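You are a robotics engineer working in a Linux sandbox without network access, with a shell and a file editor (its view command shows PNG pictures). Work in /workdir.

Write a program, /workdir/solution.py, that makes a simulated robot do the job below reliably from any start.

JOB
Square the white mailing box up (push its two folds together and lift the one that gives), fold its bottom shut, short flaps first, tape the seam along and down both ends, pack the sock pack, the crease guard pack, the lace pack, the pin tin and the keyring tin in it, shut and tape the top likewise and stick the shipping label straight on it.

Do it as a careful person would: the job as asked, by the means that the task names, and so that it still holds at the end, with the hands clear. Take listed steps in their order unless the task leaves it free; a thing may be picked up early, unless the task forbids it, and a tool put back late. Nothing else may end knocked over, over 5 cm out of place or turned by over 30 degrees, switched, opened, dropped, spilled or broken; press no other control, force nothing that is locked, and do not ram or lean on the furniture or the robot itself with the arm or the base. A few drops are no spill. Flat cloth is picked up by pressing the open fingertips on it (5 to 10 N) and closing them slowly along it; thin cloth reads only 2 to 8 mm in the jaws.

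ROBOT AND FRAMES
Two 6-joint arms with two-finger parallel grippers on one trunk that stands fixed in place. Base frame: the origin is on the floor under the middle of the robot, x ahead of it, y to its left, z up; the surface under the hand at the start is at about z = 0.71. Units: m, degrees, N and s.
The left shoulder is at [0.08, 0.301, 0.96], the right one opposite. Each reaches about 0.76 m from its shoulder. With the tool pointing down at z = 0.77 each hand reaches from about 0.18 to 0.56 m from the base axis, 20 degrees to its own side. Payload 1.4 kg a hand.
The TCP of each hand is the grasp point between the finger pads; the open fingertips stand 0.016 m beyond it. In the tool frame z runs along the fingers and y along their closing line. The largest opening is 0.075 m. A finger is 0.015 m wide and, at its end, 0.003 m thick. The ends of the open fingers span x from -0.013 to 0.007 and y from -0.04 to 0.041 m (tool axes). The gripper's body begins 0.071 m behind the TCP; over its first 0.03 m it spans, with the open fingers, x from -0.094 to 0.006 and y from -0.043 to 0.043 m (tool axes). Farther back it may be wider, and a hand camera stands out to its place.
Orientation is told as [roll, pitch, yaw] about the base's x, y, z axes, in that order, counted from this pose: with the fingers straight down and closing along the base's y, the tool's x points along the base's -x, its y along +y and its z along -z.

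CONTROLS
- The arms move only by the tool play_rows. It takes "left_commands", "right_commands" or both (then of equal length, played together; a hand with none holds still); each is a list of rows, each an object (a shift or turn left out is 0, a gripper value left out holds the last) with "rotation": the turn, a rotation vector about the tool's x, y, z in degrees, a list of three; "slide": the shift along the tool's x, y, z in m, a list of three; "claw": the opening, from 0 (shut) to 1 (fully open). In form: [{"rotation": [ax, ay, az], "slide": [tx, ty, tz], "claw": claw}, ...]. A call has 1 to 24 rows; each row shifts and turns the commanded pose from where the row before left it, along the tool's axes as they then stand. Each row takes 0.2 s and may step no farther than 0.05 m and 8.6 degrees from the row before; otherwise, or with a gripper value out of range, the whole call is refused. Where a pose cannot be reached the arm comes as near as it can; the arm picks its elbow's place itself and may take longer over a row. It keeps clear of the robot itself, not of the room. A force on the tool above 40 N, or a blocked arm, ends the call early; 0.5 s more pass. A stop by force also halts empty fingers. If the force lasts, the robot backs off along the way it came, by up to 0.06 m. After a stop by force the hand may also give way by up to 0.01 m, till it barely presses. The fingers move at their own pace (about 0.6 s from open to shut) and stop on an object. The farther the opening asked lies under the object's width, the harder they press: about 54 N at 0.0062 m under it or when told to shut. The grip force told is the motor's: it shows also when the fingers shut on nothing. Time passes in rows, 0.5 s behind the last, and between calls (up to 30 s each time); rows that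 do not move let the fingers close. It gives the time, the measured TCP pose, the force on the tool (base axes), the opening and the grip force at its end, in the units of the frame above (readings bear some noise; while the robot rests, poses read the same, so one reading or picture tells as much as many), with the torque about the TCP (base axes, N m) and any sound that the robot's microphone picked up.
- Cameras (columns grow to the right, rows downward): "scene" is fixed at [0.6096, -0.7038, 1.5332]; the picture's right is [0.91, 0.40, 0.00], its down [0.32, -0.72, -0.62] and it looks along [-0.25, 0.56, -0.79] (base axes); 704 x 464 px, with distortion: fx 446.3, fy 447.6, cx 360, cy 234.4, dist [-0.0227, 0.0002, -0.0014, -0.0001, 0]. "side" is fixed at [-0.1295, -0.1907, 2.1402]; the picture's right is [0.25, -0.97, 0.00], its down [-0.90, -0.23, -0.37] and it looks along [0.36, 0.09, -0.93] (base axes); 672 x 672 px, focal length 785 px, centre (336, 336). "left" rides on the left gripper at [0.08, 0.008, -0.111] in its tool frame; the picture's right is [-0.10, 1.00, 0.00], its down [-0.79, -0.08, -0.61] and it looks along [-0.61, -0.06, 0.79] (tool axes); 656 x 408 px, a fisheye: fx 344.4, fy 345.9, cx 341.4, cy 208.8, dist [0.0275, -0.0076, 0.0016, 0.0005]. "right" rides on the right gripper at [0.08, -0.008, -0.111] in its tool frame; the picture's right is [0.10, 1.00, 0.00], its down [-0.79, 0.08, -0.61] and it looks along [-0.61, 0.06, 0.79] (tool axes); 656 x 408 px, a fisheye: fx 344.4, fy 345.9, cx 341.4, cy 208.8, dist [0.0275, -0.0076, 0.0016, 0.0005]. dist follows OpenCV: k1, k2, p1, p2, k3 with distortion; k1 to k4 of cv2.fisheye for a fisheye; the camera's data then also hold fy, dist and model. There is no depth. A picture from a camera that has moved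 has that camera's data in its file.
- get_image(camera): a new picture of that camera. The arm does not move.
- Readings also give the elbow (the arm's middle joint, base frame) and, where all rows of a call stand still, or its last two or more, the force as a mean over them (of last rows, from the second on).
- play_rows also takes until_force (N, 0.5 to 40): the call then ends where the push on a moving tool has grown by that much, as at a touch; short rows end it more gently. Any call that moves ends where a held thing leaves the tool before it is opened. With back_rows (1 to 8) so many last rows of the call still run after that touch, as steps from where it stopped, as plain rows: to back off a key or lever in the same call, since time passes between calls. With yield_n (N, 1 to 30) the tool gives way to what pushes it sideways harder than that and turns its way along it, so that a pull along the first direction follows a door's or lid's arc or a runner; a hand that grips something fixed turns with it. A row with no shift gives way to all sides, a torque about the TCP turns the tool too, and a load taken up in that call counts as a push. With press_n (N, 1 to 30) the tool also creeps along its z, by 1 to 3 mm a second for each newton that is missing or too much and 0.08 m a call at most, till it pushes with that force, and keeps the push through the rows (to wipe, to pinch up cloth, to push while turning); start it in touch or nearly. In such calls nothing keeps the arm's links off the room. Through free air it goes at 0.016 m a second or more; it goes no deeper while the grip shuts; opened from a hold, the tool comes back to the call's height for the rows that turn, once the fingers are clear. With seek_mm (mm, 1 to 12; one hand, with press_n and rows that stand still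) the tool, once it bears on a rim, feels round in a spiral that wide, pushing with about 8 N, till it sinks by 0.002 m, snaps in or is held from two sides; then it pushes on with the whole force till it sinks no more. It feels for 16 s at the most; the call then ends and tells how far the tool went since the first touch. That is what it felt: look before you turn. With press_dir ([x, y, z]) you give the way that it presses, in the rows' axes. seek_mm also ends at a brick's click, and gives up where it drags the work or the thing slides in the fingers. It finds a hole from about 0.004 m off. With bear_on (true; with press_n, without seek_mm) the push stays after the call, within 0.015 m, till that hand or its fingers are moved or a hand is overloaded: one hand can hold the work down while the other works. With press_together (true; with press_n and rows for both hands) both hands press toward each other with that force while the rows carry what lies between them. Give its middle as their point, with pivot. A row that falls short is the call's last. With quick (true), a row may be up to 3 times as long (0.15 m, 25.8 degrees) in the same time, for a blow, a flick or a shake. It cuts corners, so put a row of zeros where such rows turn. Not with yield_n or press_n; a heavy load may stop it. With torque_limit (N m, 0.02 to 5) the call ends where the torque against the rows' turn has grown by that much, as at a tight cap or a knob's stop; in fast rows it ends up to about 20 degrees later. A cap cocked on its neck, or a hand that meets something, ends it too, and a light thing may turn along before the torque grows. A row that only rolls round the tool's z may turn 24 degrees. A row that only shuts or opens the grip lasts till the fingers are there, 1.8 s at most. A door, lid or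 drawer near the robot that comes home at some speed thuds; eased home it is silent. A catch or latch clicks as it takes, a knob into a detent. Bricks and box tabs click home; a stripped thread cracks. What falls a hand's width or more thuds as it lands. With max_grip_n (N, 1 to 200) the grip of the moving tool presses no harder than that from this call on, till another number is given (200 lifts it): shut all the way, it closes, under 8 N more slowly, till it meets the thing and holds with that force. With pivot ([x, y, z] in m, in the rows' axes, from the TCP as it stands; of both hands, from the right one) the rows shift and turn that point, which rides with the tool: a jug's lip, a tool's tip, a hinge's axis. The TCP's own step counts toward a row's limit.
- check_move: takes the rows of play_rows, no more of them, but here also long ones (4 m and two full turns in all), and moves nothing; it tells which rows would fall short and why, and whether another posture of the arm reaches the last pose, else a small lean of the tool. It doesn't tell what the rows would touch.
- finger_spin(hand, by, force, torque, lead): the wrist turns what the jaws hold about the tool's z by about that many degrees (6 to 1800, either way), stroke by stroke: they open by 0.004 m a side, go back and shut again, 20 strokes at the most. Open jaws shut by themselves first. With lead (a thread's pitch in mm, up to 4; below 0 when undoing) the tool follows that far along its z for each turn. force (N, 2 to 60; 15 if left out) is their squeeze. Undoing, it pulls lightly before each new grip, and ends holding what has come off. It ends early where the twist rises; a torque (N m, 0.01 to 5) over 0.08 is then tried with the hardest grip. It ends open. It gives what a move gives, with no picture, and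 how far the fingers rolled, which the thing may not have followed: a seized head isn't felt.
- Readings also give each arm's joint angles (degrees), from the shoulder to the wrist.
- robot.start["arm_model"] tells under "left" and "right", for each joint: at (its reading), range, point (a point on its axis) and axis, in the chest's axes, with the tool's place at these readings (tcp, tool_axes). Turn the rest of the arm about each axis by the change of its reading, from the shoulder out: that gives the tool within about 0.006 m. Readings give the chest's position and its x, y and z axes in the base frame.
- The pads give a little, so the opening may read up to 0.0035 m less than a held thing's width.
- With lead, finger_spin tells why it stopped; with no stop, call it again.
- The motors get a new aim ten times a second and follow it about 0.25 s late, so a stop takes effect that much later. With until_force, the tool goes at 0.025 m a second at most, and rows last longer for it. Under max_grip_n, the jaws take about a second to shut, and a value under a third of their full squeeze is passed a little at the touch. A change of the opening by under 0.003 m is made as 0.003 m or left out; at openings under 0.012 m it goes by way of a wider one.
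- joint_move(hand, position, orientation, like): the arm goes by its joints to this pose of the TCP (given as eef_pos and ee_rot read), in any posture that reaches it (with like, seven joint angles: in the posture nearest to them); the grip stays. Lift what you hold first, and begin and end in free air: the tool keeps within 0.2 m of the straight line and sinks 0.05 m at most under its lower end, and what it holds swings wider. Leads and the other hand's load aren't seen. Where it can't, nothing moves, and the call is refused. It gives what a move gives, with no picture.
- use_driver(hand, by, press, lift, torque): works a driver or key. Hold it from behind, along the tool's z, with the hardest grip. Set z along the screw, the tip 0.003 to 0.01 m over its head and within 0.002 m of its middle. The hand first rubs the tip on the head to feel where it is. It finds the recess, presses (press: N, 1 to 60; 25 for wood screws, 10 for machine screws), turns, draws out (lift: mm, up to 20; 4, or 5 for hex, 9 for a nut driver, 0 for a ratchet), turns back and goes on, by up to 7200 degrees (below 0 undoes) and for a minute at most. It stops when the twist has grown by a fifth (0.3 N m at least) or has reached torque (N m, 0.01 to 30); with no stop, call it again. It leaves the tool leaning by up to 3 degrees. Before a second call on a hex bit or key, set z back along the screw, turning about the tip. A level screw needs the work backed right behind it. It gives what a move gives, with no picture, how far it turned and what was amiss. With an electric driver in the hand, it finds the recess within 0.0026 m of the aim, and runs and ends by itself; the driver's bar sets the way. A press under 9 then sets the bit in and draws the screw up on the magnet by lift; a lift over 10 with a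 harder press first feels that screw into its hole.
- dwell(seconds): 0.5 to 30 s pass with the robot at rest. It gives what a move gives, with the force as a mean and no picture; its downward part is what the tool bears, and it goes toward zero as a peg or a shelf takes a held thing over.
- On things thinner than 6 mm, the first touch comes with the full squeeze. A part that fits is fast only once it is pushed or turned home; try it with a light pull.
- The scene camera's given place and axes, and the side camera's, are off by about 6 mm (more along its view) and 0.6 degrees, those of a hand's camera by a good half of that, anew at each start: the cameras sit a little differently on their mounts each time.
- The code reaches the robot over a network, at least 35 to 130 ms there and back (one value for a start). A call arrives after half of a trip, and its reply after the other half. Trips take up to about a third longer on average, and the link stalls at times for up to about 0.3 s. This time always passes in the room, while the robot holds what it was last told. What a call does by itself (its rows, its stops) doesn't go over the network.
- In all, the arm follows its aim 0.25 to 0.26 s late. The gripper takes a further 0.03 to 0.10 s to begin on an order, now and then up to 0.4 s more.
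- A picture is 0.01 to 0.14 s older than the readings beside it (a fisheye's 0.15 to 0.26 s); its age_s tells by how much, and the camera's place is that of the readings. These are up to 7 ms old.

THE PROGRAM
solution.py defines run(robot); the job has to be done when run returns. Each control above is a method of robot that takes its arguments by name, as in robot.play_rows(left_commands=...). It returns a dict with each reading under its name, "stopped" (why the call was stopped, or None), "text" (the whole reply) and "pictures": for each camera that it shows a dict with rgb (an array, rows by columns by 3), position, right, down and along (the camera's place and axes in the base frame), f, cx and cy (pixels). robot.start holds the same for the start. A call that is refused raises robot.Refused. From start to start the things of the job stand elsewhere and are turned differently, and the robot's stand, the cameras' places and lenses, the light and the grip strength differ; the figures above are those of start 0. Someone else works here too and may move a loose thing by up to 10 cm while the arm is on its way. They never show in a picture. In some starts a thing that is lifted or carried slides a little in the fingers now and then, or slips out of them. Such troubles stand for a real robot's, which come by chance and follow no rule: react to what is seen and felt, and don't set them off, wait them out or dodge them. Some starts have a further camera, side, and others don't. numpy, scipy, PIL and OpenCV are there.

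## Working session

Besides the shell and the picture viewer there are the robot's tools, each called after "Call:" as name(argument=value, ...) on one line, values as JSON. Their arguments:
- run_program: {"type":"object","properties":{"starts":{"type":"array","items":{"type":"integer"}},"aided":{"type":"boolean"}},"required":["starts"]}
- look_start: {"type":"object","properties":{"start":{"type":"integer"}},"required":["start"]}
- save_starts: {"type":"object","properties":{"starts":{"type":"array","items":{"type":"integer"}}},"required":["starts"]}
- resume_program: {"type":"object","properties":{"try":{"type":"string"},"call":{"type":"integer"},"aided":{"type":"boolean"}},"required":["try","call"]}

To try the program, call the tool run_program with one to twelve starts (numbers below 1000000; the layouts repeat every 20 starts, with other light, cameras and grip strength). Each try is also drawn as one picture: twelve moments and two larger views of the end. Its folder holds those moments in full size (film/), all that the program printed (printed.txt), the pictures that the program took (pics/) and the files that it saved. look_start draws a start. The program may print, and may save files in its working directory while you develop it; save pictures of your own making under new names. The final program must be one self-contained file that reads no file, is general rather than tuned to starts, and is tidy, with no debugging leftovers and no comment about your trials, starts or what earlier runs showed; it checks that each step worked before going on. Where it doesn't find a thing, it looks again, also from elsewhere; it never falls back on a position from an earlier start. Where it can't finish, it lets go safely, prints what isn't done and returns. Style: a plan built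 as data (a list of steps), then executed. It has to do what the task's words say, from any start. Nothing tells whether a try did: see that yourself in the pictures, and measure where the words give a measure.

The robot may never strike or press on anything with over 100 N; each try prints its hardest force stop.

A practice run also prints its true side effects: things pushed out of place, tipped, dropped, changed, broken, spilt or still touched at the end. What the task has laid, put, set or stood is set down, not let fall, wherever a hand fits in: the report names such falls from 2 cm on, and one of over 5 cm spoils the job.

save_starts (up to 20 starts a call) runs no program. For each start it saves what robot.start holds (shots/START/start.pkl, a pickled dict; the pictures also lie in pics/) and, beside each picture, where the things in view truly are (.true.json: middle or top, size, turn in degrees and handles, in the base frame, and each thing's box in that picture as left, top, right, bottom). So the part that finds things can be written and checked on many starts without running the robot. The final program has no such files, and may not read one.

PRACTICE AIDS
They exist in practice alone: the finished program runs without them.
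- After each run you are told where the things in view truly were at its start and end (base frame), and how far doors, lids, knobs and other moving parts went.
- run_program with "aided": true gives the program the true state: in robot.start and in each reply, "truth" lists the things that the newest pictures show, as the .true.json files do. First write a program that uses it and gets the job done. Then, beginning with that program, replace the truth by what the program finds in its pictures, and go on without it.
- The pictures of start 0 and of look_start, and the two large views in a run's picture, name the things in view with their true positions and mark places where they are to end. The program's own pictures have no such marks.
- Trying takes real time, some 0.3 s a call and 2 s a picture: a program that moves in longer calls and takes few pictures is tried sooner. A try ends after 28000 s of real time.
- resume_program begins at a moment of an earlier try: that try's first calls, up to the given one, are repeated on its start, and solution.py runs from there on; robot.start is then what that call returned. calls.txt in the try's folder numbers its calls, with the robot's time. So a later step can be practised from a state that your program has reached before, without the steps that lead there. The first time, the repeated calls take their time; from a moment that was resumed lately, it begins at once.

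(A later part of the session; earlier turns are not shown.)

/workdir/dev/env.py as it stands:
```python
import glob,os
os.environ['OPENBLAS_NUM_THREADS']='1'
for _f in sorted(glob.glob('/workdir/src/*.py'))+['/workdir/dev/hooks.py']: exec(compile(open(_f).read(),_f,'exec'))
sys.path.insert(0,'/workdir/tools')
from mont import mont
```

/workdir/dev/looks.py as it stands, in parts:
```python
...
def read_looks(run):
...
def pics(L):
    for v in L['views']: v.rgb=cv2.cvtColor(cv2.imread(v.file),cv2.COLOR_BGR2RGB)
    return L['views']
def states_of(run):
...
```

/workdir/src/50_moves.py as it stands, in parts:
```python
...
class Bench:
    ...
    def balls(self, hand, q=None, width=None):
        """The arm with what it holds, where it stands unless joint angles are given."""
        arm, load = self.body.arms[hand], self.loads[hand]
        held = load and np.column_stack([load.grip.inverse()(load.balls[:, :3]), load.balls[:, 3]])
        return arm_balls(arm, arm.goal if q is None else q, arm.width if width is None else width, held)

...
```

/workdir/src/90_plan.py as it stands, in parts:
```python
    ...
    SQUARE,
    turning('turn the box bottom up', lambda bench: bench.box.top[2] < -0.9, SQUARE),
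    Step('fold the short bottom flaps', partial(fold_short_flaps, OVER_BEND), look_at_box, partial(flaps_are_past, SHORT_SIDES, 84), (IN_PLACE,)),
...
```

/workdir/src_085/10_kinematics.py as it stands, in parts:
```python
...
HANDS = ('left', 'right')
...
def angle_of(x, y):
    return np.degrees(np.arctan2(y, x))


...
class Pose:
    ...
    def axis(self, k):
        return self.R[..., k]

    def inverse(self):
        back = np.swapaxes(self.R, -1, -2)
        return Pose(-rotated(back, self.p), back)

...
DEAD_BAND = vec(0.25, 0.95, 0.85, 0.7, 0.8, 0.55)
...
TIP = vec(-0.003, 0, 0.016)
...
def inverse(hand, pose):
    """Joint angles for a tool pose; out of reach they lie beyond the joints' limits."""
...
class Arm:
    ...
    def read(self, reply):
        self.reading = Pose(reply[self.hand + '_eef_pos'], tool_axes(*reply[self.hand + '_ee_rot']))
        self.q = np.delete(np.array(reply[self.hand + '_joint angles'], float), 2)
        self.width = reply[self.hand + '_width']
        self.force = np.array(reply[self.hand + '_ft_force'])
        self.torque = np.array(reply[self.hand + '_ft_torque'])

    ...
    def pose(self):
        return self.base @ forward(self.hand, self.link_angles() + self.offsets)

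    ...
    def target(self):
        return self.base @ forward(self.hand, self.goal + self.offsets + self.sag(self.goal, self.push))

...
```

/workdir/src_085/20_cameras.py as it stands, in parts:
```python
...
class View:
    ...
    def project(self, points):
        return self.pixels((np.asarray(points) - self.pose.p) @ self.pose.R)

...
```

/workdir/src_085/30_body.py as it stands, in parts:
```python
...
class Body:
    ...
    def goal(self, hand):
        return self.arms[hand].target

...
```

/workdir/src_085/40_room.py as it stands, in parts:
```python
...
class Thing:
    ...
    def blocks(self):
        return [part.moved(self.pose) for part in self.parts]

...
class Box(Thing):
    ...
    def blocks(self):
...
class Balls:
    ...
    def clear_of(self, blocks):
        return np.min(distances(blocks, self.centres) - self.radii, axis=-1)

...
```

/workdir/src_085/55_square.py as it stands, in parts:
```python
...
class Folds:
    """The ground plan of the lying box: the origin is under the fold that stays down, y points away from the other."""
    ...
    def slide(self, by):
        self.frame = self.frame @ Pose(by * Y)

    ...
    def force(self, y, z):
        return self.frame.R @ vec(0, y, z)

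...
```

```bash
cd /workdir && for r in 103 107; do echo "=== $r"; grep -v "^$" runs/085_start$r/printed.txt | cut -c1-210 | grep -n "" | sed -n '1,200p' | grep -A14 -E "long_bottom_flaps#" | head -40; done
```

```text
=== 103
30:== MARK fold_the_long_bottom_flaps#0 call 273 time 412.8 cpu 30
31:fold the long bottom flaps: the right hand cannot reach where it has to go
32:    found box 0.414 -0.006 0.846 yaw 95.9 cor 88 top [-0.  0. -1.] 91,91,-2,-2 0,-0,1,0 off 0 mm 0.1 deg
33:== MARK fold_the_long_bottom_flaps#1 call 280 time 419.3 cpu 31
34:fold the long bottom flaps: the right hand cannot reach where it has to go
35:    found box 0.414 -0.006 0.846 yaw 95.9 cor 88 top [-0.  0. -1.] 91,91,-2,-2 0,-0,1,0 off 0 mm 0.0 deg
36:== MARK fold_the_long_bottom_flaps#2 call 287 time 425.9 cpu 31
37:fold the long bottom flaps: the right hand cannot reach where it has to go
38:    found box 0.414 -0.006 0.846 yaw 95.9 cor 88 top [-0.  0. -1.] 91,91,-2,-2 0,-0,1,0 off 0 mm 0.0 deg
39:== MARK fold_the_long_bottom_flaps#3 call 294 time 432.6 cpu 32
40:fold the long bottom flaps: the right hand cannot reach where it has to go
41:    found box 0.414 -0.006 0.846 yaw 95.9 cor 88 top [-0.  0. -1.] 91,91,-2,-2 0,-0,1,0 off 0 mm 0.0 deg
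42:STOPPED could not fold the long bottom flaps
43:== MARK stopped call 301 time 439.4 cpu 33
=== 107
29:== MARK fold_the_long_bottom_flaps#0 call 249 time 389.0 cpu 30
30:  !! 250 398.9 play_rows {'stopped in row 22 (right hand)': 'the arm was blocked (hand on something outside); the commanded pose is now the measured one'} stopped in row 22 (right hand): the arm was blocked (ha
31:  !! 251 400.5 dwell {'stopped (right hand)': 'the force on the tool passed its limit at 40 N (the readings are from after the stop); the commanded pose is now the measured one'} stopped (right hand): the force
32:fold the long bottom flaps: a move was cut short (stopped in row 22 (right hand): the arm was blocked (hand on something outside); the commanded pose is now the measured one)
33:    found box 0.390 0.002 0.848 yaw 84.5 cor 91 top [ 0.  0. -1.] 90,91,1,2 -1,1,0,-1 off 24 mm 10.3 deg
34:== MARK set_the_box_on_the_work_spot#0 call 268 time 422.9 cpu 36
35:    found box 0.418 -0.009 0.849 yaw 94.4 cor 92 top [ 0.  0. -1.] 90,90,1,1 -1,1,0,-1 off 7 mm 2.0 deg
36:== MARK fold_the_long_bottom_flaps#1 call 291 time 462.6 cpu 44
37:  !! 301 480.6 play_rows {'stopped in row 3 (right hand)': 'the force on the tool passed its limit at 175 N (the readings are from after the stop); the commanded pose is now the measured one'} stopped in row 3 
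38:    found box 0.418 0.035 0.850 yaw 93.1 cor 90 top [ 0.  0. -1.] 90,90,53,51 -1,1,-1,-1 off 45 mm 1.5 deg
39:== MARK set_the_box_on_the_work_spot#0 call 324 time 518.0 cpu 49
40:    found box 0.404 0.000 0.849 yaw 96.3 cor 89 top [ 0.  0. -1.] 90,90,53,51 0,0,-1,-1 off 12 mm 2.7 deg
41:== MARK take_the_tape_gun#0 call 347 time 560.0 cpu 58
42:    found tape gun 0.539 -0.463 0.745 yaw 0.0 off 0 mm 0.0 deg
43:    grip right [  1.  -2. -13.] 72
44:== MARK tack_the_bottom_flaps_down#0 call 382 time 620.0 cpu 61
45:    grip left [-0. -4. -8.] 91
46:  !! 420 684.6 play_rows {'heard': 'snap'} None
47:    found box 0.403 0.000 0.849 yaw 96.1 cor 88 top [ 0.  0. -1.] 90,90,90,90 0,0,-1,-1 off 2 mm 0.2 deg
48:== MARK tape_the_bottom_seam#0 call 428 time 697.6 cpu 65
49:    grip left [ 1. -2. -9.] 92
50:  !! 458 749.9 play_rows {'heard': 'snap, rip'} None
```

```bash
cd /workdir && cat > /tmp/b1.py <<'E'
exec(open('/workdir/dev/looks.py').read())
S=states_of('085_start107')
for n in list(range(249,252))+list(range(292,303)):
    if n in S:
        b=S[n][1](); a=b.body.arms['right']; B=b.balls('right',a.q)
        d={k:(1000*B.clear_of(t.blocks())).round() for k,t in b.things.items() if k in('box','leaflet')}
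        print(n,S[n][0],'goal',a.goal.round(),'q',a.q.round(),'p',a.pose.p,'F',a.force.round(),'push',a.push.round(1),d,'L',b.body.arms['left'].pose.p)
print(b.things['leaflet'].pose.p, b.things['table'].pose.p)
E
python3 /tmp/b1.py; grep -n "posture\|^29[0-9] \|^30[0-9] " runs/085_start107/notes.txt | head -20; sed -n '249,253p;296,304p' runs/085_start107/calls.txt | cut -c1-150; ls runs/085_start107 runs/085_start107/film
```

```text
249 389.0 goal [14. 10. 79. 76. 82. 12.] q [14. 10. 80. 76. 82. 12.] p [ 0.366 -0.192  1.035] F [-0.  1. -2.] push [0. 0. 0.] {'box': np.float64(60.0), 'leaflet': np.float64(375.0)} L [0.308 0.118 1.05 ]
250 398.9 goal [ 24.  59.  21.  72.  51. -31.] q [14. 10. 80. 76. 82. 12.] p [ 0.366 -0.194  1.036] F [-0.  1. -2.] push [0. 0. 0.] {'box': np.float64(78.0), 'leaflet': np.float64(379.0)} L [0.308 0.118 1.05 ]
251 400.5 goal [ 24.  59.  21.  72.  51. -31.] q [ 23.  56.  26.  67.  50. -31.] p [ 0.533 -0.011  0.984] F [-10.  -3.  -2.] push [0. 0. 0.] {'box': np.float64(11.0), 'leaflet': np.float64(238.0)} L [0.285 0.001 0.973]
292 472.9 goal [ 23.  57.  25.  69.  50. -31.] q [  1.   3. 101.  74.  61.  19.] p [ 0.309 -0.205  1.009] F [ 4. -1.  2.] push [0. 0. 0.] {'box': np.float64(62.0), 'leaflet': np.float64(382.0)} L [0.344 0.111 1.08 ]
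293 474.1 goal [ 23.  57.  25.  69.  50. -31.] q [ 13.  31.  54.  67.  54. -23.] p [ 0.49 -0.12  1.05] F [-3. -0. -2.] push [0. 0. 0.] {'box': np.float64(51.0), 'leaflet': np.float64(303.0)} L [0.294 0.031 1.009]
294 475.1 goal [ 23.  57.  25.  69.  50. -31.] q [ 20.  42.  44.  66.  54. -36.] p [ 0.509 -0.06   1.004] F [-7. -2. -2.] push [0. 0. 0.] {'box': np.float64(6.0), 'leaflet': np.float64(267.0)} L [ 0.289 -0.004  0.968]
298 476.5 goal [ 23.  57.  25.  69.  50. -31.] q [ 20.  43.  44.  66.  54. -37.] p [ 0.51  -0.06   1.004] F [-7. -3. -2.] push [0. 0. 0.] {'box': np.float64(6.0), 'leaflet': np.float64(266.0)} L [ 0.291 -0.008  0.97 ]
299 477.9 goal [ 23.  57.  25.  69.  50. -31.] q [ 20.  43.  44.  67.  54. -37.] p [ 0.51  -0.06   1.004] F [-7. -3. -3.] push [0. 0. 0.] {'box': np.float64(7.0), 'leaflet': np.float64(266.0)} L [ 0.291 -0.008  0.969]
300 479.2 goal [ 23.  57.  25.  69.  50. -31.] q [ 22.  46.  38.  69.  50. -32.] p [ 0.501 -0.034  1.005] F [-6. -4.  2.] push [0. 0. 0.] {'box': np.float64(6.0), 'leaflet': np.float64(269.0)} L [ 0.296 -0.01   0.975]
301 480.6 goal [ 23.  57.  25.  69.  50. -31.] q [ 23.  50.  34.  68.  48. -31.] p [ 0.51  -0.02   1.003] F [-6. -6.  6.] push [0. 0. 0.] {'box': np.float64(8.0), 'leaflet': np.float64(261.0)} L [ 0.297 -0.01   0.976]
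302 481.7 goal [ 23.  57.  25.  69.  50. -31.] q [ 24.  60.  28.  69.  50. -31.] p [ 0.519 -0.012  0.932] F [6. 2. 0.] push [0. 0. 0.] {'box': np.float64(-6.0), 'leaflet': np.float64(206.0)} L [ 0.295 -0.01   0.974]
[ 0.65 -0.07  0.71] [0.31 0.   0.71]
54:249 posture left [ 0. -0. 14.] 0.9857
55:249 posture right [-10.  12.  25.] 0.8211
63:291 found box 0.418 -0.009 0.849 yaw 94.4 cor 92 top [ 0.  0. -1.] 90,90,1,1 -1,1,0,-1 off 7 mm 2.0 deg
64:291 posture left [-0. -1. 30.] 0.9634
65:291 posture right [-11.  12.  25.] 0.738
66:305 sweep 1.3 1.4 | -6 -1 | 6 6
67:306 sweep 4 4.1 | -3 1 | 7 6.08
68:307 sweep 7 7.1 | 1 3 | 8 6.3
69:308 sweep 11 11.1 | 7 11 | 8.8 6.72
70:309 sweep 17 17.1 | 16 14 | 9.2 6.34
112:429 posture right [ -8.   8. -25.] 0.8626
148:488 posture right [ -9.   8. -24.] 0.859
204:654 posture right [ -7.   5. -22.] 0.8878
249 389.4 s get_image
250 398.9 s play_rows
251 400.5 s dwell
252 401.4 s joint_move
253 402.5 s dwell
296 475.4 s get_image
297 475.5 s get_image
298 476.5 s play_rows
299 477.9 s play_rows
300 479.2 s play_rows
301 480.6 s play_rows
302 481.7 s dwell
303 482.6 s joint_move
304 483.8 s play_rows
runs/085_start107:
calls.txt
film
film.png
looks.log
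notes.txt
pics
printed.txt
solution.py

runs/085_start107/film:
00_0s.png
01_99s.png
02_202s.png
03_348s.png
04_510s.png
05_635s.png
06_859s.png
07_984s.png
08_1076s.png
09_1213s.png
10_1271s.png
11_1361s.png
```

```bash
cd /workdir && for r in 102 113 103 107 109; do echo "=== $r"; grep -v "^$" runs/085_start$r/printed.txt | cut -c1-130 | sed -e 's/top \[.*\] / /; s/== MARK //; s/ time.*//' | awk '/turn_the_box_bottom/{exit} {print}' | head -42; done
```

```text
=== 102
find_the_things_on_the_table#0 call 0
draw_the_flat_box_to_the_work_spot#0 call 34
    found box 0.331 -0.004 0.717 yaw 97.7 cor 178  0,-0,0,0 0,-0,0,0 off 3 mm 1.8 deg
square_the_box_up#0 call 53
    touch 1.886e-05 0.001105
    press 11 0.02339 0.3 0.5
square the box up: the fingertips slipped off the folds
    found box 0.334 -0.018 0.717 yaw 98.3 cor 178  0,-0,0,0 0,0,0,-0 off 14 mm 0.6 deg
draw_the_flat_box_to_the_work_spot#0 call 91
    found box 0.334 0.001 0.717 yaw 93.4 cor 178  0,-0,0,0 0,0,0,0 off 3 mm 2.6 deg
draw_the_flat_box_to_the_work_spot#1 call 110
    found box 0.334 -0.002 0.717 yaw 91.4 cor 178  0,-0,0,0 0,0,0,0 off 0 mm 4.5 deg
draw_the_flat_box_to_the_work_spot#2 call 129
    found box 0.334 -0.001 0.717 yaw 92.8 cor 178  0,-0,0,0 0,0,0,0 off 1 mm 3.1 deg
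draw_the_flat_box_to_the_work_spot#3 call 148
    found box 0.334 -0.001 0.717 yaw 93.2 cor 178  0,-0,0,0 0,0,0,0 off 1 mm 2.7 deg
STOPPED could not draw the flat box to the work spot
stopped call 167
=== 113
find_the_things_on_the_table#0 call 0
draw_the_flat_box_to_the_work_spot#0 call 34
    found box 0.314 -0.138 0.717 yaw 75.7 cor 178  0,-0,0,0 0,-0,0,0 off 17 mm 7.4 deg
draw_the_flat_box_to_the_work_spot#1 call 53
    found box 0.344 -0.153 0.717 yaw 88.6 cor 178  0,-0,0,0 0,0,0,0 off 17 mm 5.4 deg
draw_the_flat_box_to_the_work_spot#2 call 72
    found box 0.312 -0.138 0.717 yaw 78.2 cor 178  0,-0,0,0 0,0,0,0 off 18 mm 5.0 deg
draw_the_flat_box_to_the_work_spot#3 call 91
    found box 0.344 -0.154 0.717 yaw 88.5 cor 178  0,-0,0,0 0,0,0,0 off 17 mm 5.4 deg
STOPPED could not draw the flat box to the work spot
stopped call 110
=== 103
find_the_things_on_the_table#0 call 0
draw_the_flat_box_to_the_work_spot#0 call 34
    found box 0.401 -0.114 0.717 yaw 85.4 cor 178  0,-0,0,0 0,-0,0,0 off 8 mm 2.1 deg
square_the_box_up#0 call 53
    touch -0.001011 0.000112
    press 11 0.02154 3 0.5
square the box up: the fingertips slipped off the folds
    found box 0.395 -0.147 0.717 yaw 87.6 cor 178  0,0,0,0 0,-0,0,-0 off 34 mm 2.2 deg
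draw_the_flat_box_to_the_work_spot#0 call 85
    found box 0.408 -0.109 0.717 yaw 88.4 cor 178  0,0,0,0 0,-0,0,0 off 4 mm 0.9 deg
square_the_box_up#1 call 104
    touch -0.0006791 -0.0001431
    press 11 0.0243 1.5 1.2
square the box up: the fingertips slipped off the folds
    found box 0.405 -0.143 0.717 yaw 88.8 cor 178  0,0,0,0 0,-0,0,-0 off 34 mm 0.5 deg
draw_the_flat_box_to_the_work_spot#0 call 140
    found box 0.408 -0.115 0.717 yaw 87.5 cor 178  0,-0,0,0 0,-0,0,0 off 3 mm 0.0 deg
square_the_box_up#2 call 159
    touch -0.0009674 0.0002196
    press 11 0.0003068 12.6 -5.8
    press 14 0.007475 12.8 -9.1
    bent [ 0.002 -0.139  0.126] [-4.4 -6.1 12.4]
    found box 0.410 -0.037 0.798 yaw 86.5 cor 86  0,-0,0,0 0,-0,0,0 off 2 mm 1.0 deg
=== 107
find_the_things_on_the_table#0 call 0
draw_the_flat_box_to_the_work_spot#0 call 34
    found box 0.382 -0.136 0.717 yaw 92.9 cor 178  0,-0,0,0 0,-0,0,0 off 3 mm 3.1 deg
draw_the_flat_box_to_the_work_spot#1 call 53
    found box 0.382 -0.138 0.717 yaw 95.2 cor 178  0,-0,0,0 0,-0,0,0 off 4 mm 0.8 deg
square_the_box_up#0 call 72
    touch 0.0009402 0.0001238
    press 11 -0.0007374 10.9 -7.6
    press 14 -0.001271 14.6 -9.2
    press 17 -0.001952 17.5 -13
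    press 20 -0.002548 20.4 -16.5
    press 23 -0.002363 21.7 -19.3
square the box up: the folds did not give
    found box 0.348 -0.071 0.717 yaw 95.3 cor 178  0,-0,0,0 1,-1,1,-0 off 74 mm 1.7 deg
draw_the_flat_box_to_the_work_spot#0 call 110
    found box 0.381 -0.138 0.717 yaw 97.0 cor 178  -1,1,-1,0 0,-1,1,0 off 3 mm 1.0 deg
square_the_box_up#1 call 129
    touch 0.0005526 2.154e-05
    press 11 7.671e-05 12.5 -5.5
    press 14 0.007647 12.9 -7.9
    bent [-0.004 -0.146  0.126] [ 0.4 -8.9 19. ]
    found box 0.374 -0.070 0.798 yaw 96.6 cor 86  -1,0,-1,0 0,-0,1,0 off 1 mm 0.4 deg
=== 109
find_the_things_on_the_table#0 call 0
draw_the_flat_box_to_the_work_spot#0 call 34
    found box 0.357 -0.021 0.717 yaw 93.9 cor 178  0,0,0,0 -0,-0,-0,0 off 4 mm 1.7 deg
square_the_box_up#0 call 53
    touch -0.0005464 0.0007247
    press 11 -0.0007154 9.7 -6.5
    press 14 -0.0009429 12.5 -9.4
    press 17 0.005384 13.9 -12.3
    bent [-0.003 -0.141  0.108] [-4.4 -5.1  7.2]
    found box 0.354 0.079 0.798 yaw 93.5 cor 86  -0,0,-1,0 -0,0,-0,0 off 25 mm 0.4 deg
```

```bash
cd /workdir && for r in 101 105 106 110 112 115 117; do echo "=== $r" $(grep -E "press |touch|folds|draw_the|bent|found box" runs/085_start$r/printed.txt | awk '/bent/{b=1} {print} b&&/found/{exit}' | sed -e 's/top \[.*off/off/; s/== MARK draw.*/DRAW/' | cut -c1-80); done
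cat > /tmp/b2.py <<'E'
exec(open('/workdir/dev/looks.py').read())
def tr(run,a,z):
    S=states_of(run); print(run)
    for n in range(a,z):
        if n in S:
            b=S[n][1](); F=Folds(b.box); F.slide(.006); ins=F.frame.inverse(); o=''
            for h in HANDS:
                a_=b.body.arms[h]; f=lambda p:(ins(p)*1000).round().astype(int)
                o+='%s aim %s at %s push %s F %s tilt %.0f | '%(h[0],f(a_.target(TIP)),f(a_.pose(TIP)),(ins.R@a_.push).round(),(ins.R@a_.force).round(),angle_of(-a_.pose.R[2,2],(ins.R@a_.pose.axis(2))[1]))
            print(n,o)
tr('085_start103',60,78); tr('085_start103',168,182)
E
python3 /tmp/b2.py | sed 's/  */ /g; s/\. / /g; s/\.\]/]/g'
```

```text
=== 101 DRAW found box 0.360 -0.103 0.717 yaw 95.6 cor 178 off 14 mm 6.8 deg DRAW found box 0.336 -0.097 0.717 yaw 86.7 cor 178 off 11 mm 2.1 deg DRAW found box 0.347 -0.103 0.717 yaw 92.6 cor 178 off 3 mm 3.9 deg DRAW found box 0.345 -0.099 0.717 yaw 89.5 cor 178 off 2 mm 0.8 deg touch -7.737e-05 -1.649e-05 press 11 0.03329 0.5 1 square the box up: the fingertips slipped off the folds found box 0.347 -0.077 0.717 yaw 90.9 cor 178 off 22 mm 1.4 deg DRAW found box 0.344 -0.099 0.717 yaw 88.8 cor 178 off 2 mm 0.1 deg touch 0.0004962 2.4e-05 press 11 -0.0002977 7.9 -6.6 press 14 0.005841 12.5 -9.8 bent [-0. -0.139 0.112] [-2.5 -5.1 8.1] found box 0.342 -0.001 0.798 yaw 89.8 cor 86 off 23 mm 1.0 deg
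=== 105 DRAW found box 0.323 -0.145 0.717 yaw 80.2 cor 178 off 10 mm 3.0 deg DRAW found box 0.328 -0.156 0.717 yaw 85.7 cor 178 off 2 mm 2.5 deg DRAW found box 0.320 -0.149 0.717 yaw 85.8 cor 178 off 9 mm 2.6 deg DRAW found box 0.326 -0.152 0.717 yaw 82.8 cor 178 off 3 mm 0.4 deg touch -0.0001434 0.00108 press 11 -0.0009133 11.4 -6.7 press 14 0.003773 13.9 -9.4 bent [ 0.004 -0.135 0.127] [-3.6 -6.7 16.6] found box 0.336 -0.069 0.798 yaw 82.2 cor 86 off 5 mm 0.6 deg
=== 106 DRAW found box 0.355 -0.063 0.717 yaw 92.8 cor 178 off 8 mm 0.2 deg touch -0.0008466 0.0001622 press 11 -0.001245 10.3 -7.3 press 14 0.005344 11.5 -9.2 bent [ 0.001 -0.142 0.104] [-3.3 -4.5 3.5] found box 0.348 0.042 0.798 yaw 93.1 cor 86 off 31 mm 0.4 deg
=== 110 DRAW found box 0.336 -0.154 0.717 yaw 78.0 cor 178 off 14 mm 5.5 deg DRAW found box 0.356 -0.149 0.717 yaw 89.5 cor 178 off 6 mm 6.1 deg DRAW found box 0.336 -0.147 0.717 yaw 83.8 cor 178 off 15 mm 0.4 deg DRAW found box 0.352 -0.154 0.717 yaw 83.4 cor 178 off 4 mm 0.1 deg touch -0.0007715 0.002346 press 11 -9.27e-05 11.3 -6.7 press 14 0.004826 10.2 -7.3 bent [-0.002 -0.142 0.106] [-4. -4.1 4.1] found box 0.365 -0.053 0.798 yaw 83.5 cor 86 off 29 mm 0.2 deg
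=== 112 DRAW found box 0.308 0.028 0.717 yaw 89.0 cor 178 off 3 mm 1.0 deg touch 0.00106 0.0002292 press 11 -0.0009851 10.4 -6.4 press 14 -0.001229 14 -8.7 press 17 0.004256 16.2 -10.1 bent [-0.008 -0.157 0.086] [-2.1 -5. 1. ] found box 0.314 0.127 0.782 yaw 90.0 cor 126 off 41 mm 1.0 deg
=== 115 DRAW found box 0.408 -0.102 0.717 yaw 83.6 cor 178 off 2 mm 4.5 deg DRAW found box 0.404 -0.101 0.717 yaw 90.3 cor 178 off 5 mm 2.2 deg touch 0.004231 0.001635 press 11 -0.0007132 9.4 -6.3 press 14 0.006098 12.2 -9.6 bent [ 0. -0.138 0.127] [-3.8 -5.5 12.5] found box 0.404 -0.022 0.798 yaw 90.9 cor 86 off 3 mm 0.6 deg
=== 117 DRAW found box 0.403 -0.011 0.717 yaw 95.6 cor 178 off 8 mm 0.9 deg touch 0.0006863 -0.0002747 press 11 -0.0008355 9.9 -8.4 press 14 0.005731 11.3 -8.8 bent [-0.003 -0.136 0.127] [-2.9 -6.8 13. ] found box 0.398 0.068 0.798 yaw 96.0 cor 86 off 3 mm 0.4 deg
085_start103
60 l aim [ 0 3 13] at [ 1 3 14] push [0 0 0] F [-1 0 1] tilt -30 | r aim [ 0 -427 12] at [ -2 -429 12] push [0 0 0] F [-0 -1 1] tilt -0 | 
61 l aim [ 0 3 13] at [ 0 3 14] push [0 0 0] F [-1 0 2] tilt -30 | r aim [ 0 -427 12] at [ -1 -429 10] push [0 0 0] F [ 0 -1 1] tilt -0 | 
62 l aim [ 0 3 13] at [ 0 3 14] push [0 0 0] F [-1 -0 2] tilt -30 | r aim [ 0 -427 12] at [ 0 -426 11] push [0 0 0] F [ 2 -1 -1] tilt 1 | 
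63 l aim [0 3 1] at [ 0 2 15] push [ 0 0 -3] F [-0 -1 0] tilt -30 | r aim [ 0 -427 0] at [ 0 -428 12] push [ 0 0 -3] F [ 1 -1 -1] tilt -0 | 
64 l aim [0 3 1] at [0 3 0] push [ 0 0 -3] F [-0 -1 5] tilt -30 | r aim [ 0 -427 10] at [ 0 -429 -1] push [0 0 0] F [ 1 -1 7] tilt -0 | 
65 l aim [0 3 1] at [0 3 0] push [ 0 0 -3] F [-1 -1 5] tilt -30 | r aim [ 0 -427 10] at [ -5 -430 7] push [0 0 0] F [ 1 0 -2] tilt -0 | 
66 l aim [0 3 1] at [0 3 0] push [ 0 0 -3] F [1 1 4] tilt -30 | r aim [ 0 -427 10] at [ -6 -430 7] push [0 0 0] F [ 2 -1 -2] tilt -1 | 
67 l aim [0 3 1] at [0 3 0] push [ 0 0 -3] F [-0 -0 6] tilt -30 | r aim [ 0 -427 10] at [ 7 -427 10] push [0 0 0] F [ 0 1 -1] tilt 0 | 
68 l aim [0 3 1] at [0 3 0] push [ 0 0 -3] F [-0 0 5] tilt -30 | r aim [ 0 -427 10] at [ -4 -429 9] push [0 0 0] F [ 3 -1 -2] tilt 0 | 
69 l aim [0 3 1] at [0 3 1] push [ 0 0 -3] F [-0 0 6] tilt -30 | r aim [ 0 -427 10] at [ 2 -430 9] push [0 0 0] F [-0 -0 -2] tilt -0 | 
70 l aim [0 3 1] at [0 3 1] push [ 0 0 -3] F [-0 0 4] tilt -30 | r aim [ 0 -413 10] at [ 2 -427 12] push [0 0 0] F [ 1 -0 -2] tilt 0 | 
71 l aim [0 3 2] at [0 5 0] push [ 0 -5 -3] F [ 0 -0 5] tilt -29 | r aim [ 0 -413 10] at [ 0 -415 12] push [-0 5 -0] F [-1 -1 -2] tilt -0 | 
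72 l aim [0 3 2] at [-1 3 0] push [ 0 -6 -3] F [-1 4 4] tilt -30 | r aim [ 0 -410 60] at [ 0 -410 12] push [-0 6 -1] F [ 1 -4 -2] tilt 1 | 
73 l aim [0 3 2] at [ -2 -10 0] push [ 0 -7 -3] F [-2 1 2] tilt -32 | r aim [ 0 -409 58] at [ -1 -380 62] push [-0 7 -1] F [-1 -1 -1] tilt 6 | 
74 l aim [0 3 2] at [ -3 -12 1] push [ 0 -11 -3] F [-1 2 2] tilt -33 | r aim [ 0 -409 58] at [ -6 -383 71] push [-0 11 -1] F [-3 2 1] tilt 40 | 
75 l aim [0 3 2] at [ -6 -27 6] push [ 0 -11 -3] F [-2 3 0] tilt -35 | r aim [ 0 -409 58] at [ -7 -372 77] push [-0 11 -1] F [-2 0 1] tilt 44 | 
76 l aim [0 3 2] at [-10 -26 9] push [ 0 -11 -3] F [-2 4 3] tilt -37 | r aim [ 0 -409 58] at [ -8 -372 76] push [-0 11 -1] F [-3 1 2] tilt 44 | 
77 l aim [0 3 2] at [-10 -30 11] push [0 0 0] F [-1 5 3] tilt -38 | r aim [ 0 -409 58] at [ -8 -371 77] push [-0 11 -1] F [-1 1 1] tilt 44 | 
085_start103
168 l aim [0 3 1] at [ 1 2 15] push [ 0 0 -3] F [ 3 -0 -1] tilt -30 | r aim [ 0 -427 0] at [ 2 -427 13] push [ 0 0 -3] F [0 0 1] tilt 0 | 
169 l aim [0 3 1] at [0 4 1] push [ 0 0 -3] F [1 1 6] tilt -30 | r aim [ 0 -427 9] at [ 2 -427 -1] push [0 0 0] F [ 0 -0 6] tilt 0 | 
170 l aim [0 3 1] at [0 4 1] push [ 0 0 -3] F [1 1 6] tilt -30 | r aim [ 0 -427 9] at [ -5 -427 5] push [0 0 0] F [ 1 0 -2] tilt 0 | 
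171 l aim [0 3 1] at [0 4 1] push [ 0 0 -3] F [0 1 4] tilt -30 | r aim [ 0 -427 9] at [ -6 -426 7] push [0 0 0] F [ 1 1 -3] tilt 0 | 
172 l aim [0 3 1] at [0 4 1] push [ 0 0 -3] F [0 2 6] tilt -30 | r aim [ 0 -427 9] at [ 10 -428 12] push [0 0 0] F [ 0 -0 -2] tilt 0 | 
173 l aim [0 3 1] at [0 4 1] push [ 0 0 -3] F [-0 1 5] tilt -30 | r aim [ 0 -427 9] at [ -9 -427 7] push [0 0 0] F [ 0 -1 0] tilt 0 | 
174 l aim [0 3 1] at [0 3 1] push [ 0 0 -3] F [1 0 4] tilt -30 | r aim [ 0 -427 9] at [ 5 -425 10] push [0 0 0] F [-2 0 1] tilt -0 | 
175 l aim [0 3 1] at [0 3 1] push [ 0 0 -3] F [0 1 5] tilt -30 | r aim [ 0 -413 9] at [ 0 -429 9] push [0 0 0] F [ 1 -0 1] tilt 0 | 
176 l aim [0 3 2] at [0 5 0] push [-0 -5 -3] F [1 0 4] tilt -29 | r aim [ 0 -413 9] at [ 0 -420 9] push [ 0 5 -0] F [-0 -1 1] tilt -1 | 
177 l aim [0 3 2] at [-1 3 0] push [ 0 -6 -3] F [1 6 4] tilt -30 | r aim [ 0 -410 59] at [ -1 -411 9] push [-0 6 -1] F [ 2 -4 1] tilt 1 | 
178 l aim [0 3 2] at [-1 3 0] push [-0 -7 -3] F [-1 6 5] tilt -30 | r aim [ 0 -409 57] at [ -1 -405 60] push [ 0 7 -1] F [-1 -4 -2] tilt 2 | 
179 l aim [0 3 2] at [-1 5 -1] push [ -0 -11 -3] F [1 8 6] tilt -29 | r aim [ 0 -409 57] at [ 0 -404 61] push [ 0 11 -1] F [-3 -3 2] tilt 35 | 
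180 l aim [0 3 2] at [-1 4 -1] push [ -0 -14 -3] F [-0 13 5] tilt -29 | r aim [ 0 -409 57] at [ 0 -404 63] push [ 0 14 -2] F [-4 -6 2] tilt 36 | 
181 l aim [ 0 -3 2] at [-1 -8 1] push [ 0 -8 -3] F [ 1 13 3] tilt -31 | r aim [ 0 -393 91] at [ 1 -402 68] push [-0 8 -2] F [-1 -9 3] tilt 39 | 
```

```bash
cd /workdir && cat > /tmp/b3.py <<'E'
exec(open('/workdir/dev/looks.py').read())
import io
for run in ['085_start103','085_start102','085_start113','085_start109','085_start105']:
    S=states_of(run); ks=sorted(S)[:260]; B={n:S[n][1]() for n in ks}; calls={int(l.split()[0]):l.split()[3] for l in open(glob.glob('/workdir/runs/%s*'%run)[0]+'/calls.txt') if l.split()[0].isdigit()}
    for h in HANDS:
        rows=[]
        for n,m in zip(ks,ks[1:]):
            a,c=B[n].body.arms[h],B[m].body.arms[h]
            if np.abs(a.push).max()==0 and calls.get(n+1)=='get_image' and np.abs(a.goal-c.q).max()<3:
                rows.append(np.r_[a.goal+a.trim+DEAD_BAND*a.slide-c.q,a.slide])
        R=np.array(rows); o=''
        for j in range(6):
            k=np.abs(R[:,6+j])>.95; A=np.c_[R[k,6+j],np.ones(k.sum())]; x=np.linalg.lstsq(A,R[k,j],rcond=None)[0]; o+=' | %.2f %+.2f ±%.2f'%(*x,np.std(R[k,j]-A@x))
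        print(run[-3:],h[0],len(R),o)
E
python3 /tmp/b3.py
```

```text
103 l 33  | 0.31 +0.01 ±0.18 | 0.89 -0.16 ±0.39 | 0.73 -0.13 ±0.53 | 0.46 +0.15 ±0.43 | 0.69 +0.01 ±0.21 | 0.61 +0.05 ±0.24
103 r 30  | 0.40 +0.01 ±0.19 | 0.89 +0.07 ±0.38 | 0.71 -0.31 ±0.48 | 0.59 +0.12 ±0.37 | 0.70 -0.05 ±0.18 | 0.54 +0.07 ±0.31
102 l 23  | 0.32 -0.06 ±0.11 | 0.94 +0.04 ±0.20 | 0.91 -0.15 ±0.20 | 0.51 -0.01 ±0.22 | 0.68 -0.10 ±0.19 | 0.57 +0.09 ±0.12
102 r 23  | 0.29 -0.03 ±0.13 | 0.89 +0.02 ±0.22 | 0.86 -0.26 ±0.23 | 0.65 +0.22 ±0.24 | 0.60 -0.05 ±0.15 | 0.64 -0.09 ±0.24
113 l 19  | 0.39 -0.02 ±0.17 | 1.16 -0.02 ±0.31 | 0.96 -0.22 ±0.33 | 0.59 +0.19 ±0.27 | 0.53 +0.02 ±0.22 | 0.52 +0.05 ±0.20
113 r 19  | 0.42 +0.05 ±0.18 | 1.04 -0.01 ±0.20 | 0.88 -0.27 ±0.34 | 0.62 +0.16 ±0.23 | 0.63 -0.12 ±0.18 | 0.63 +0.06 ±0.24
109 l 25  | 0.16 -0.03 ±0.20 | 0.85 +0.10 ±0.29 | 0.66 -0.36 ±0.33 | 0.71 +0.09 ±0.48 | 0.75 -0.08 ±0.23 | 0.52 +0.02 ±0.32
109 r 25  | 0.27 +0.04 ±0.21 | 0.80 +0.13 ±0.34 | 0.73 -0.21 ±0.67 | 0.75 -0.12 ±0.66 | 0.86 -0.10 ±0.26 | 0.46 +0.33 ±0.58
105 l 35  | 0.45 +0.08 ±0.23 | 0.95 -0.09 ±0.41 | 0.75 -0.37 ±0.53 | 0.50 +0.19 ±0.41 | 0.66 +0.00 ±0.33 | 0.56 +0.16 ±0.27
105 r 33  | 0.26 +0.12 ±0.20 | 0.96 +0.02 ±0.41 | 0.94 -0.32 ±0.59 | 0.62 +0.02 ±0.56 | 0.69 -0.04 ±0.23 | 0.44 +0.32 ±0.45
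```

```bash
cd /workdir && cat > /tmp/b4.py <<'E'
exec(open('/workdir/dev/looks.py').read())
rows=[]
for run in ['085_start103','085_start102','085_start113','085_start109','085_start105']:
    S=states_of(run); ks=sorted(S)[:330]; B={n:S[n][1]() for n in ks}
    for h in HANDS:
        for l,n,m in zip(ks,ks[1:],ks[2:]):
            p,a,c=B[l].body.arms[h],B[n].body.arms[h],B[m].body.arms[h]
            if np.abs(a.trim-p.trim).max()>0 and np.abs(a.goal-p.goal).max()<1e-6 and np.abs(a.push).max()==0 and np.abs(a.goal-a.q).max()<2.5:
                for j in range(6):
                    if a.trim[j]!=p.trim[j]:
                        s=a.slide[j]; rows.append((j,p.slide[j]*s,(a.goal-a.q)[j]*s,p.trim[j]*s,(a.goal-c.q)[j]*s,(a.goal+a.trim-c.q)[j]*s))
R=np.array(rows)
for j in range(6):
    for name,k in ('flip',R[:,1]<-.5),('mid',abs(R[:,1])<=.5),('same',R[:,1]>.5):
        r=R[(R[:,0]==j)&k]
        if len(r)>3: print(j,name,len(r),'miss %.2f oldtrim %.2f±%.2f -> miss %.2f±%.2f ; vs goal+trim %.2f±%.2f; untrimmed would be %.2f±%.2f'%(r[:,2].mean(),r[:,3].mean(),r[:,3].std(),r[:,4].mean(),r[:,4].std(),r[:,5].mean(),r[:,5].std(),(r[:,5]-r[:,3]).mean(),(r[:,5]-r[:,3]).std()))
E
python3 /tmp/b4.py
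```

```text
0 flip 23 miss 0.23 oldtrim -0.15±0.23 -> miss -0.10±0.07 ; vs goal+trim -0.05±0.20; untrimmed would be 0.09±0.11
0 same 18 miss 0.36 oldtrim -0.03±0.29 -> miss 0.06±0.13 ; vs goal+trim 0.34±0.27; untrimmed would be 0.37±0.17
1 flip 57 miss 0.48 oldtrim -0.27±0.68 -> miss -0.14±0.44 ; vs goal+trim -0.01±0.68; untrimmed would be 0.27±0.52
1 same 36 miss 0.47 oldtrim 0.04±0.51 -> miss -0.05±0.42 ; vs goal+trim 0.39±0.40; untrimmed would be 0.35±0.39
2 flip 103 miss 0.68 oldtrim -0.30±0.57 -> miss -0.59±0.41 ; vs goal+trim -0.32±0.64; untrimmed would be -0.01±0.45
2 same 23 miss 0.58 oldtrim -0.16±0.80 -> miss 0.02±0.57 ; vs goal+trim 0.35±0.45; untrimmed would be 0.52±0.67
3 flip 66 miss 0.55 oldtrim -0.25±1.01 -> miss -0.15±0.63 ; vs goal+trim 0.06±0.96; untrimmed would be 0.31±0.74
3 same 44 miss 0.66 oldtrim 0.03±1.07 -> miss -0.07±0.88 ; vs goal+trim 0.52±1.46; untrimmed would be 0.49±0.90
4 flip 66 miss 0.38 oldtrim -0.18±0.26 -> miss -0.25±0.23 ; vs goal+trim -0.11±0.28; untrimmed would be 0.08±0.23
4 same 18 miss 0.34 oldtrim 0.03±0.27 -> miss -0.02±0.23 ; vs goal+trim 0.30±0.26; untrimmed would be 0.27±0.29
5 flip 60 miss 0.46 oldtrim -0.25±0.95 -> miss -0.09±0.59 ; vs goal+trim 0.05±0.97; untrimmed would be 0.30±0.64
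5 same 27 miss 0.47 oldtrim 0.06±1.02 -> miss -0.08±0.51 ; vs goal+trim 0.39±1.11; untrimmed would be 0.33±0.61
```

```bash
cd /workdir && for r in 101 103 105 106 107 109 110 112 115 117; do echo "=== $r"; grep -v "^$" runs/085_start$r/printed.txt | sed -e 's/top \[.*\] / /; s/== MARK //; s/ time.*//; s/found box//' | awk '/bent/{b=1} /fold_the_short_bottom/{exit} b{print}' | cut -c1-110 | sed -e 's/-0,/0,/g; s/ 0,0,0,-*0//g' | tr '\n' ';' | sed 's/  */ /g; s/_the_box//g'| cut -c1-900; echo; done
```

```text
=== 101
 bent [-0. -0.139 0.112] [-2.5 -5.1 8.1]; 0.342 -0.001 0.798 yaw 89.8 cor 86 off 23 mm 1.0 deg;turn_bottom_up#0 call 208; 0.368 -0.045 0.846 yaw 90.8 cor 88 off 3 mm 0.9 deg;

=== 103
 bent [ 0.002 -0.139 0.126] [-4.4 -6.1 12.4]; 0.410 -0.037 0.798 yaw 86.5 cor 86 off 2 mm 1.0 deg;turn_bottom_up#0 call 199; 0.434 -0.000 0.846 yaw 105.3 cor 75 off 20 mm 11.6 deg;set_on_the_work_spot#0 call 222; 0.414 -0.006 0.846 yaw 96.3 cor 86 off 3 mm 2.6 deg;

=== 105
 bent [ 0.004 -0.135 0.127] [-3.6 -6.7 16.6]; 0.336 -0.069 0.798 yaw 82.2 cor 86 off 5 mm 0.6 deg;turn_bottom_up#0 call 153; 0.354 -0.043 0.846 yaw 92.5 cor 89 0,1,0,0 off 11 mm 2.6 deg;

=== 106
 bent [ 0.001 -0.142 0.104] [-3.3 -4.5 3.5]; 0.348 0.042 0.798 yaw 93.1 cor 86 off 31 mm 0.4 deg;turn_bottom_up#0 call 96; 0.353 -0.044 0.846 yaw 90.6 cor 87 off 12 mm 0.6 deg;

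=== 107
 bent [-0.004 -0.146 0.126] [ 0.4 -8.9 19. ]; 0.374 -0.070 0.798 yaw 96.6 cor 86 -1,0,-1,0 0,0,1,0 off 1 mm 0.4 deg;turn_bottom_up#0 call 172; 0.433 0.001 0.849 yaw 103.2 cor 77 0,0,0,1 -1,1,0,-1 off 19 mm 9.7 deg;set_on_the_work_spot#0 call 195; 0.412 -0.004 0.849 yaw 95.4 cor 86 0,0,0,1 -1,1,0,-1 off 3 mm 1.7 deg;

=== 109
 bent [-0.003 -0.141 0.108] [-4.4 -5.1 7.2]; 0.354 0.079 0.798 yaw 93.5 cor 86 0,0,-1,0 off 25 mm 0.4 deg;turn_bottom_up#0 call 97; 0.451 -0.041 0.846 yaw 103.0 cor 78 0,1,1,-1 off 86 mm 13.1 deg;set_on_the_work_spot#0 call 119; 0.366 -0.043 0.846 yaw 97.8 cor 79 0,1,1,-1 off 2 mm 7.9 deg;set_on_the_work_spot#1 call 142; 0.398 -0.045 0.846 yaw 115.2 cor 66 0,1,1,-1 off 33 mm 25.3 deg;set_on_the_work_spot#2 call 165; 0.440 -0.035 0.846 yaw 135.7 cor 70 0,1,1,-1 off 75 mm 45.8 deg;set_on_the_work_spot#3 call 187; 0.344 -0.042 0.846 yaw 117.9 cor 64 0,1,1,-1 off 21 mm 28.0 deg;STOPPED could not set the box on the work spot;stopped call 210;

=== 110
 bent [-0.002 -0.142 0.106] [-4. -4.1 4.1]; 0.365 -0.053 0.798 yaw 83.5 cor 86 off 29 mm 0.2 deg;turn_bottom_up#0 call 153; 0.365 -0.044 0.846 yaw 90.6 cor 88 off 1 mm 0.7 deg;

=== 112
 bent [-0.008 -0.157 0.086] [-2.1 -5. 1. ]; 0.314 0.127 0.782 yaw 90.0 cor 126 1,0,0,0 off 41 mm 1.0 deg;square_up#1 call 97; !! 109 170.0 play_rows {'stopped in row 4 (left hand)': 'the force on the tool passed its limit at 46 N (the;square the box up: a move was cut short (stopped in row 4 (left hand): the force on the tool passed its limit ; 0.314 0.127 0.782 yaw 90.0 cor 126 1,0,0,0 off 0 mm 0.1 deg;square_up#2 call 126; !! 138 200.8 play_rows {'stopped in row 4 (left hand)': 'the force on the tool passed its limit at 43 N (the;square the box up: a move was cut short (stopped in row 4 (left hand): the force on the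 tool passed its limit ; 0.314 0.125 0.782 yaw 89.9 cor 127 1,0,0,0 off 1 mm 0.2 deg;square_up#3 call 155; bent [-0.006 -0.164 0.093] [-2.6 -9.4 5.7]; 0.316 0.178 0.798 yaw 89.3 cor 86 1,0,0,0 off 26 mm 0.6 deg;turn_bottom_up#0 call 183; clamp left [-135. -15. -4. -15.] -0.3

=== 115
 bent [ 0. -0.138 0.127] [-3.8 -5.5 12.5]; 0.404 -0.022 0.798 yaw 90.9 cor 86 off 3 mm 0.6 deg;turn_bottom_up#0 call 115; 0.365 -0.044 0.846 yaw 91.1 cor 88 off 1 mm 1.2 deg;

=== 117
 bent [-0.003 -0.136 0.127] [-2.9 -6.8 13. ]; 0.398 0.068 0.798 yaw 96.0 cor 86 off 3 mm 0.4 deg;turn_bottom_up#0 call 96; 0.417 -0.003 0.846 yaw 94.0 cor 87 off 2 mm 0.3 deg;
```

```bash
cd /workdir && cat tools/mont.py; cat > /tmp/b5.py <<'E'
exec(open('/workdir/dev/looks.py').read())
ims=[]
for run in '085_start103','085_start109':
    Ls=read_looks(run); i=[k for k,L in enumerate(Ls) if L['kind']=='find' and 'bottom up' in L['aim']][0]
    for L in Ls[i-1],Ls[i]:
        v=pics(L)[-1]; c=v.project(L['true'].pose.p).astype(int); x,y=max(c[0]-110,0),max(c[1]-110,0); ims.append(cv2.resize(v.rgb[y:y+220,x:x+220],(330,330)))
cv2.imwrite('/workdir/view/a.png',np.hstack(ims)[...,::-1])
S=states_of('085_start109')
for n in range(104,114):
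    if n in S:
        b=S[n][1](); o=''
        for h in HANDS:
            a=b.body.arms[h]; f=lambda p:(p*1000).round().astype(int); o+='%s aim %s at %s push %s F %s | '%(h[0],f(a.target(TIP)),f(a.pose(TIP)),a.push.round(),a.force.round())
        print(n,o.replace('  ',' ').replace('. ',' '))
E
python3 /tmp/b5.py; grep clamp runs/085_start{103,109,107,115}/notes.txt | head -24
```

```text
import sys, cv2, numpy as np
def mont(files, out, cols=3, scale=1.0, label=True):
    ims=[]
    for f in files:
        im=cv2.imread(f) if isinstance(f,str) else f
        if im is None: continue
        im=cv2.resize(im,None,fx=scale,fy=scale,interpolation=cv2.INTER_AREA if scale<1 else cv2.INTER_CUBIC)
        if label and isinstance(f,str): cv2.putText(im,'/'.join(f.split('/')[-3:]),(4,14),0,0.45,(0,255,255),1)
        ims.append(im)
    h=max(i.shape[0] for i in ims); w=max(i.shape[1] for i in ims)
    rows=(len(ims)+cols-1)//cols
    M=np.zeros((rows*h,cols*w,3),np.uint8)
    for k,i in enumerate(ims):
        M[(k//cols)*h:(k//cols)*h+i.shape[0],(k%cols)*w:(k%cols)*w+i.shape[1]]=i
    cv2.imwrite(out,M)
if __name__=='__main__':
    mont(sys.argv[4:],sys.argv[1],int(sys.argv[2]),float(sys.argv[3]))
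104 l aim [325 221 848] at [320 218 848] push [0 0 0.] F [ 0 -1 2.] | r aim [344 -66 849] at [341 -68 848] push [0 0 0.] F [ 1 -1 2.] | 
105 l aim [325 221 848] at [330 223 849] push [0 0 0.] F [-0 -3 3.] | r aim [344 -66 849] at [347 -67 852] push [0 0 0.] F [-1 -2 3.] | 
106 l aim [325 221 848] at [319 218 850] push [0 0 0.] F [ 0 -2 2.] | r aim [344 -66 849] at [342 -68 848] push [0 0 0.] F [ 1 -2 2.] | 
107 l aim [325 221 848] at [330 223 848] push [0 0 0.] F [-1 1 -2.] | r aim [344 -66 849] at [347 -66 849] push [0 0 0.] F [-1 -1 3.] | 
108 l aim [326 203 848] at [323 222 849] push [0 0 0.] F [ 1 0 -2.] | r aim [343 -48 849] at [341 -67 847] push [0 0 0.] F [-1 1 -4.] | 
109 l aim [326 203 849] at [322 205 847] push [ 0 -8 1.] F [-0 3 -3.] | r aim [343 -48 849] at [343 -51 848] push [-0 8 1.] F [-0 -1 3.] | 
110 l aim [363 143 932] at [320 202 848] push [ 0 -8 0.] F [ 0 7 -2.] | r aim [ 372 -108 928] at [340 -45 848] push [-0 8 1.] F [ 0 -7 3.] | 
111 l aim [392 82 885] at [362 144 935] push [-0 -8 1.] F [-2 4 -1.] | r aim [ 392 -170 883] at [ 369 -103 925] push [0 8 1.] F [-3 -2 0.] | 
112 l aim [415 84 867] at [393 79 903] push [-0 -4 -1.] F [-3 2 4.] | r aim [ 415 -172 866] at [ 396 -167 893] push [ 0 4 -1.] F [-2 -2 4.] | 
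113 l aim [415 84 867] at [411 81 865] push [0 0 0.] F [-3 -1 1.] | r aim [ 415 -172 866] at [ 411 -166 863] push [0 0 0.] F [-3 -1 2.] | 
runs/085_start103/notes.txt:199 clamp left [-124.  -15.   -6.  -15.] 0.9258
runs/085_start103/notes.txt:199 clamp right [ 33. -15.   6. -15.] 0.5871
runs/085_start103/notes.txt:222 clamp left [140.  15.  -0.  13.] 0.9554
runs/085_start103/notes.txt:222 clamp right [147. -17.  -1. -14.] 0.8778
runs/085_start109/notes.txt:97 clamp left [-147.  -15.   -4.  -15.] 0.5763
runs/085_start109/notes.txt:97 clamp right [ 38. -15.   1. -15.] 0.8648
runs/085_start109/notes.txt:119 clamp left [141.  14.   1.  15.] 0.9747
runs/085_start109/notes.txt:119 clamp right [150. -21.   3. -15.] 0.8155
runs/085_start109/notes.txt:142 clamp left [148.  15.  -2.  12.] 0.968
runs/085_start109/notes.txt:142 clamp right [180. -17.  -6. -16.] 0.9205
runs/085_start109/notes.txt:165 clamp left [-174.   15.    1.   10.] 0.9317
runs/085_start109/notes.txt:165 clamp right [137. -28.   3. -18.] 0.6873
runs/085_start109/notes.txt:187 clamp left [-146.   21.    8.   15.] 0.8256
runs/085_start109/notes.txt:187 clamp right [115. -48.   1. -29.] 0.3667
runs/085_start107/notes.txt:172 clamp left [135.   7.   3. -10.] 0.8049
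runs/085_start107/notes.txt:172 clamp right [ 35. -15.   4. -15.] 0.9656
runs/085_start107/notes.txt:195 clamp left [140.  15.  -2.  13.] 0.9659
runs/085_start107/notes.txt:195 clamp right [168. -15.  -1. -12.] 0.934
runs/085_start107/notes.txt:268 clamp left [ 33. -13.   4. -15.] 0.9367
runs/085_start107/notes.txt:268 clamp right [-148.  -15.   -2.  -15.] 0.8991
runs/085_start107/notes.txt:324 clamp left [-36. -15.  -4. -15.] 0.9433
runs/085_start107/notes.txt:324 clamp right [-146.  -15.   -3.  -14.] 0.9574
runs/085_start107/notes.txt:584 clamp left [148.  14.  -1.  13.] 0.9624
runs/085_start107/notes.txt:584 clamp right [-157.  -15.   -4.  -12.] 0.9747
```

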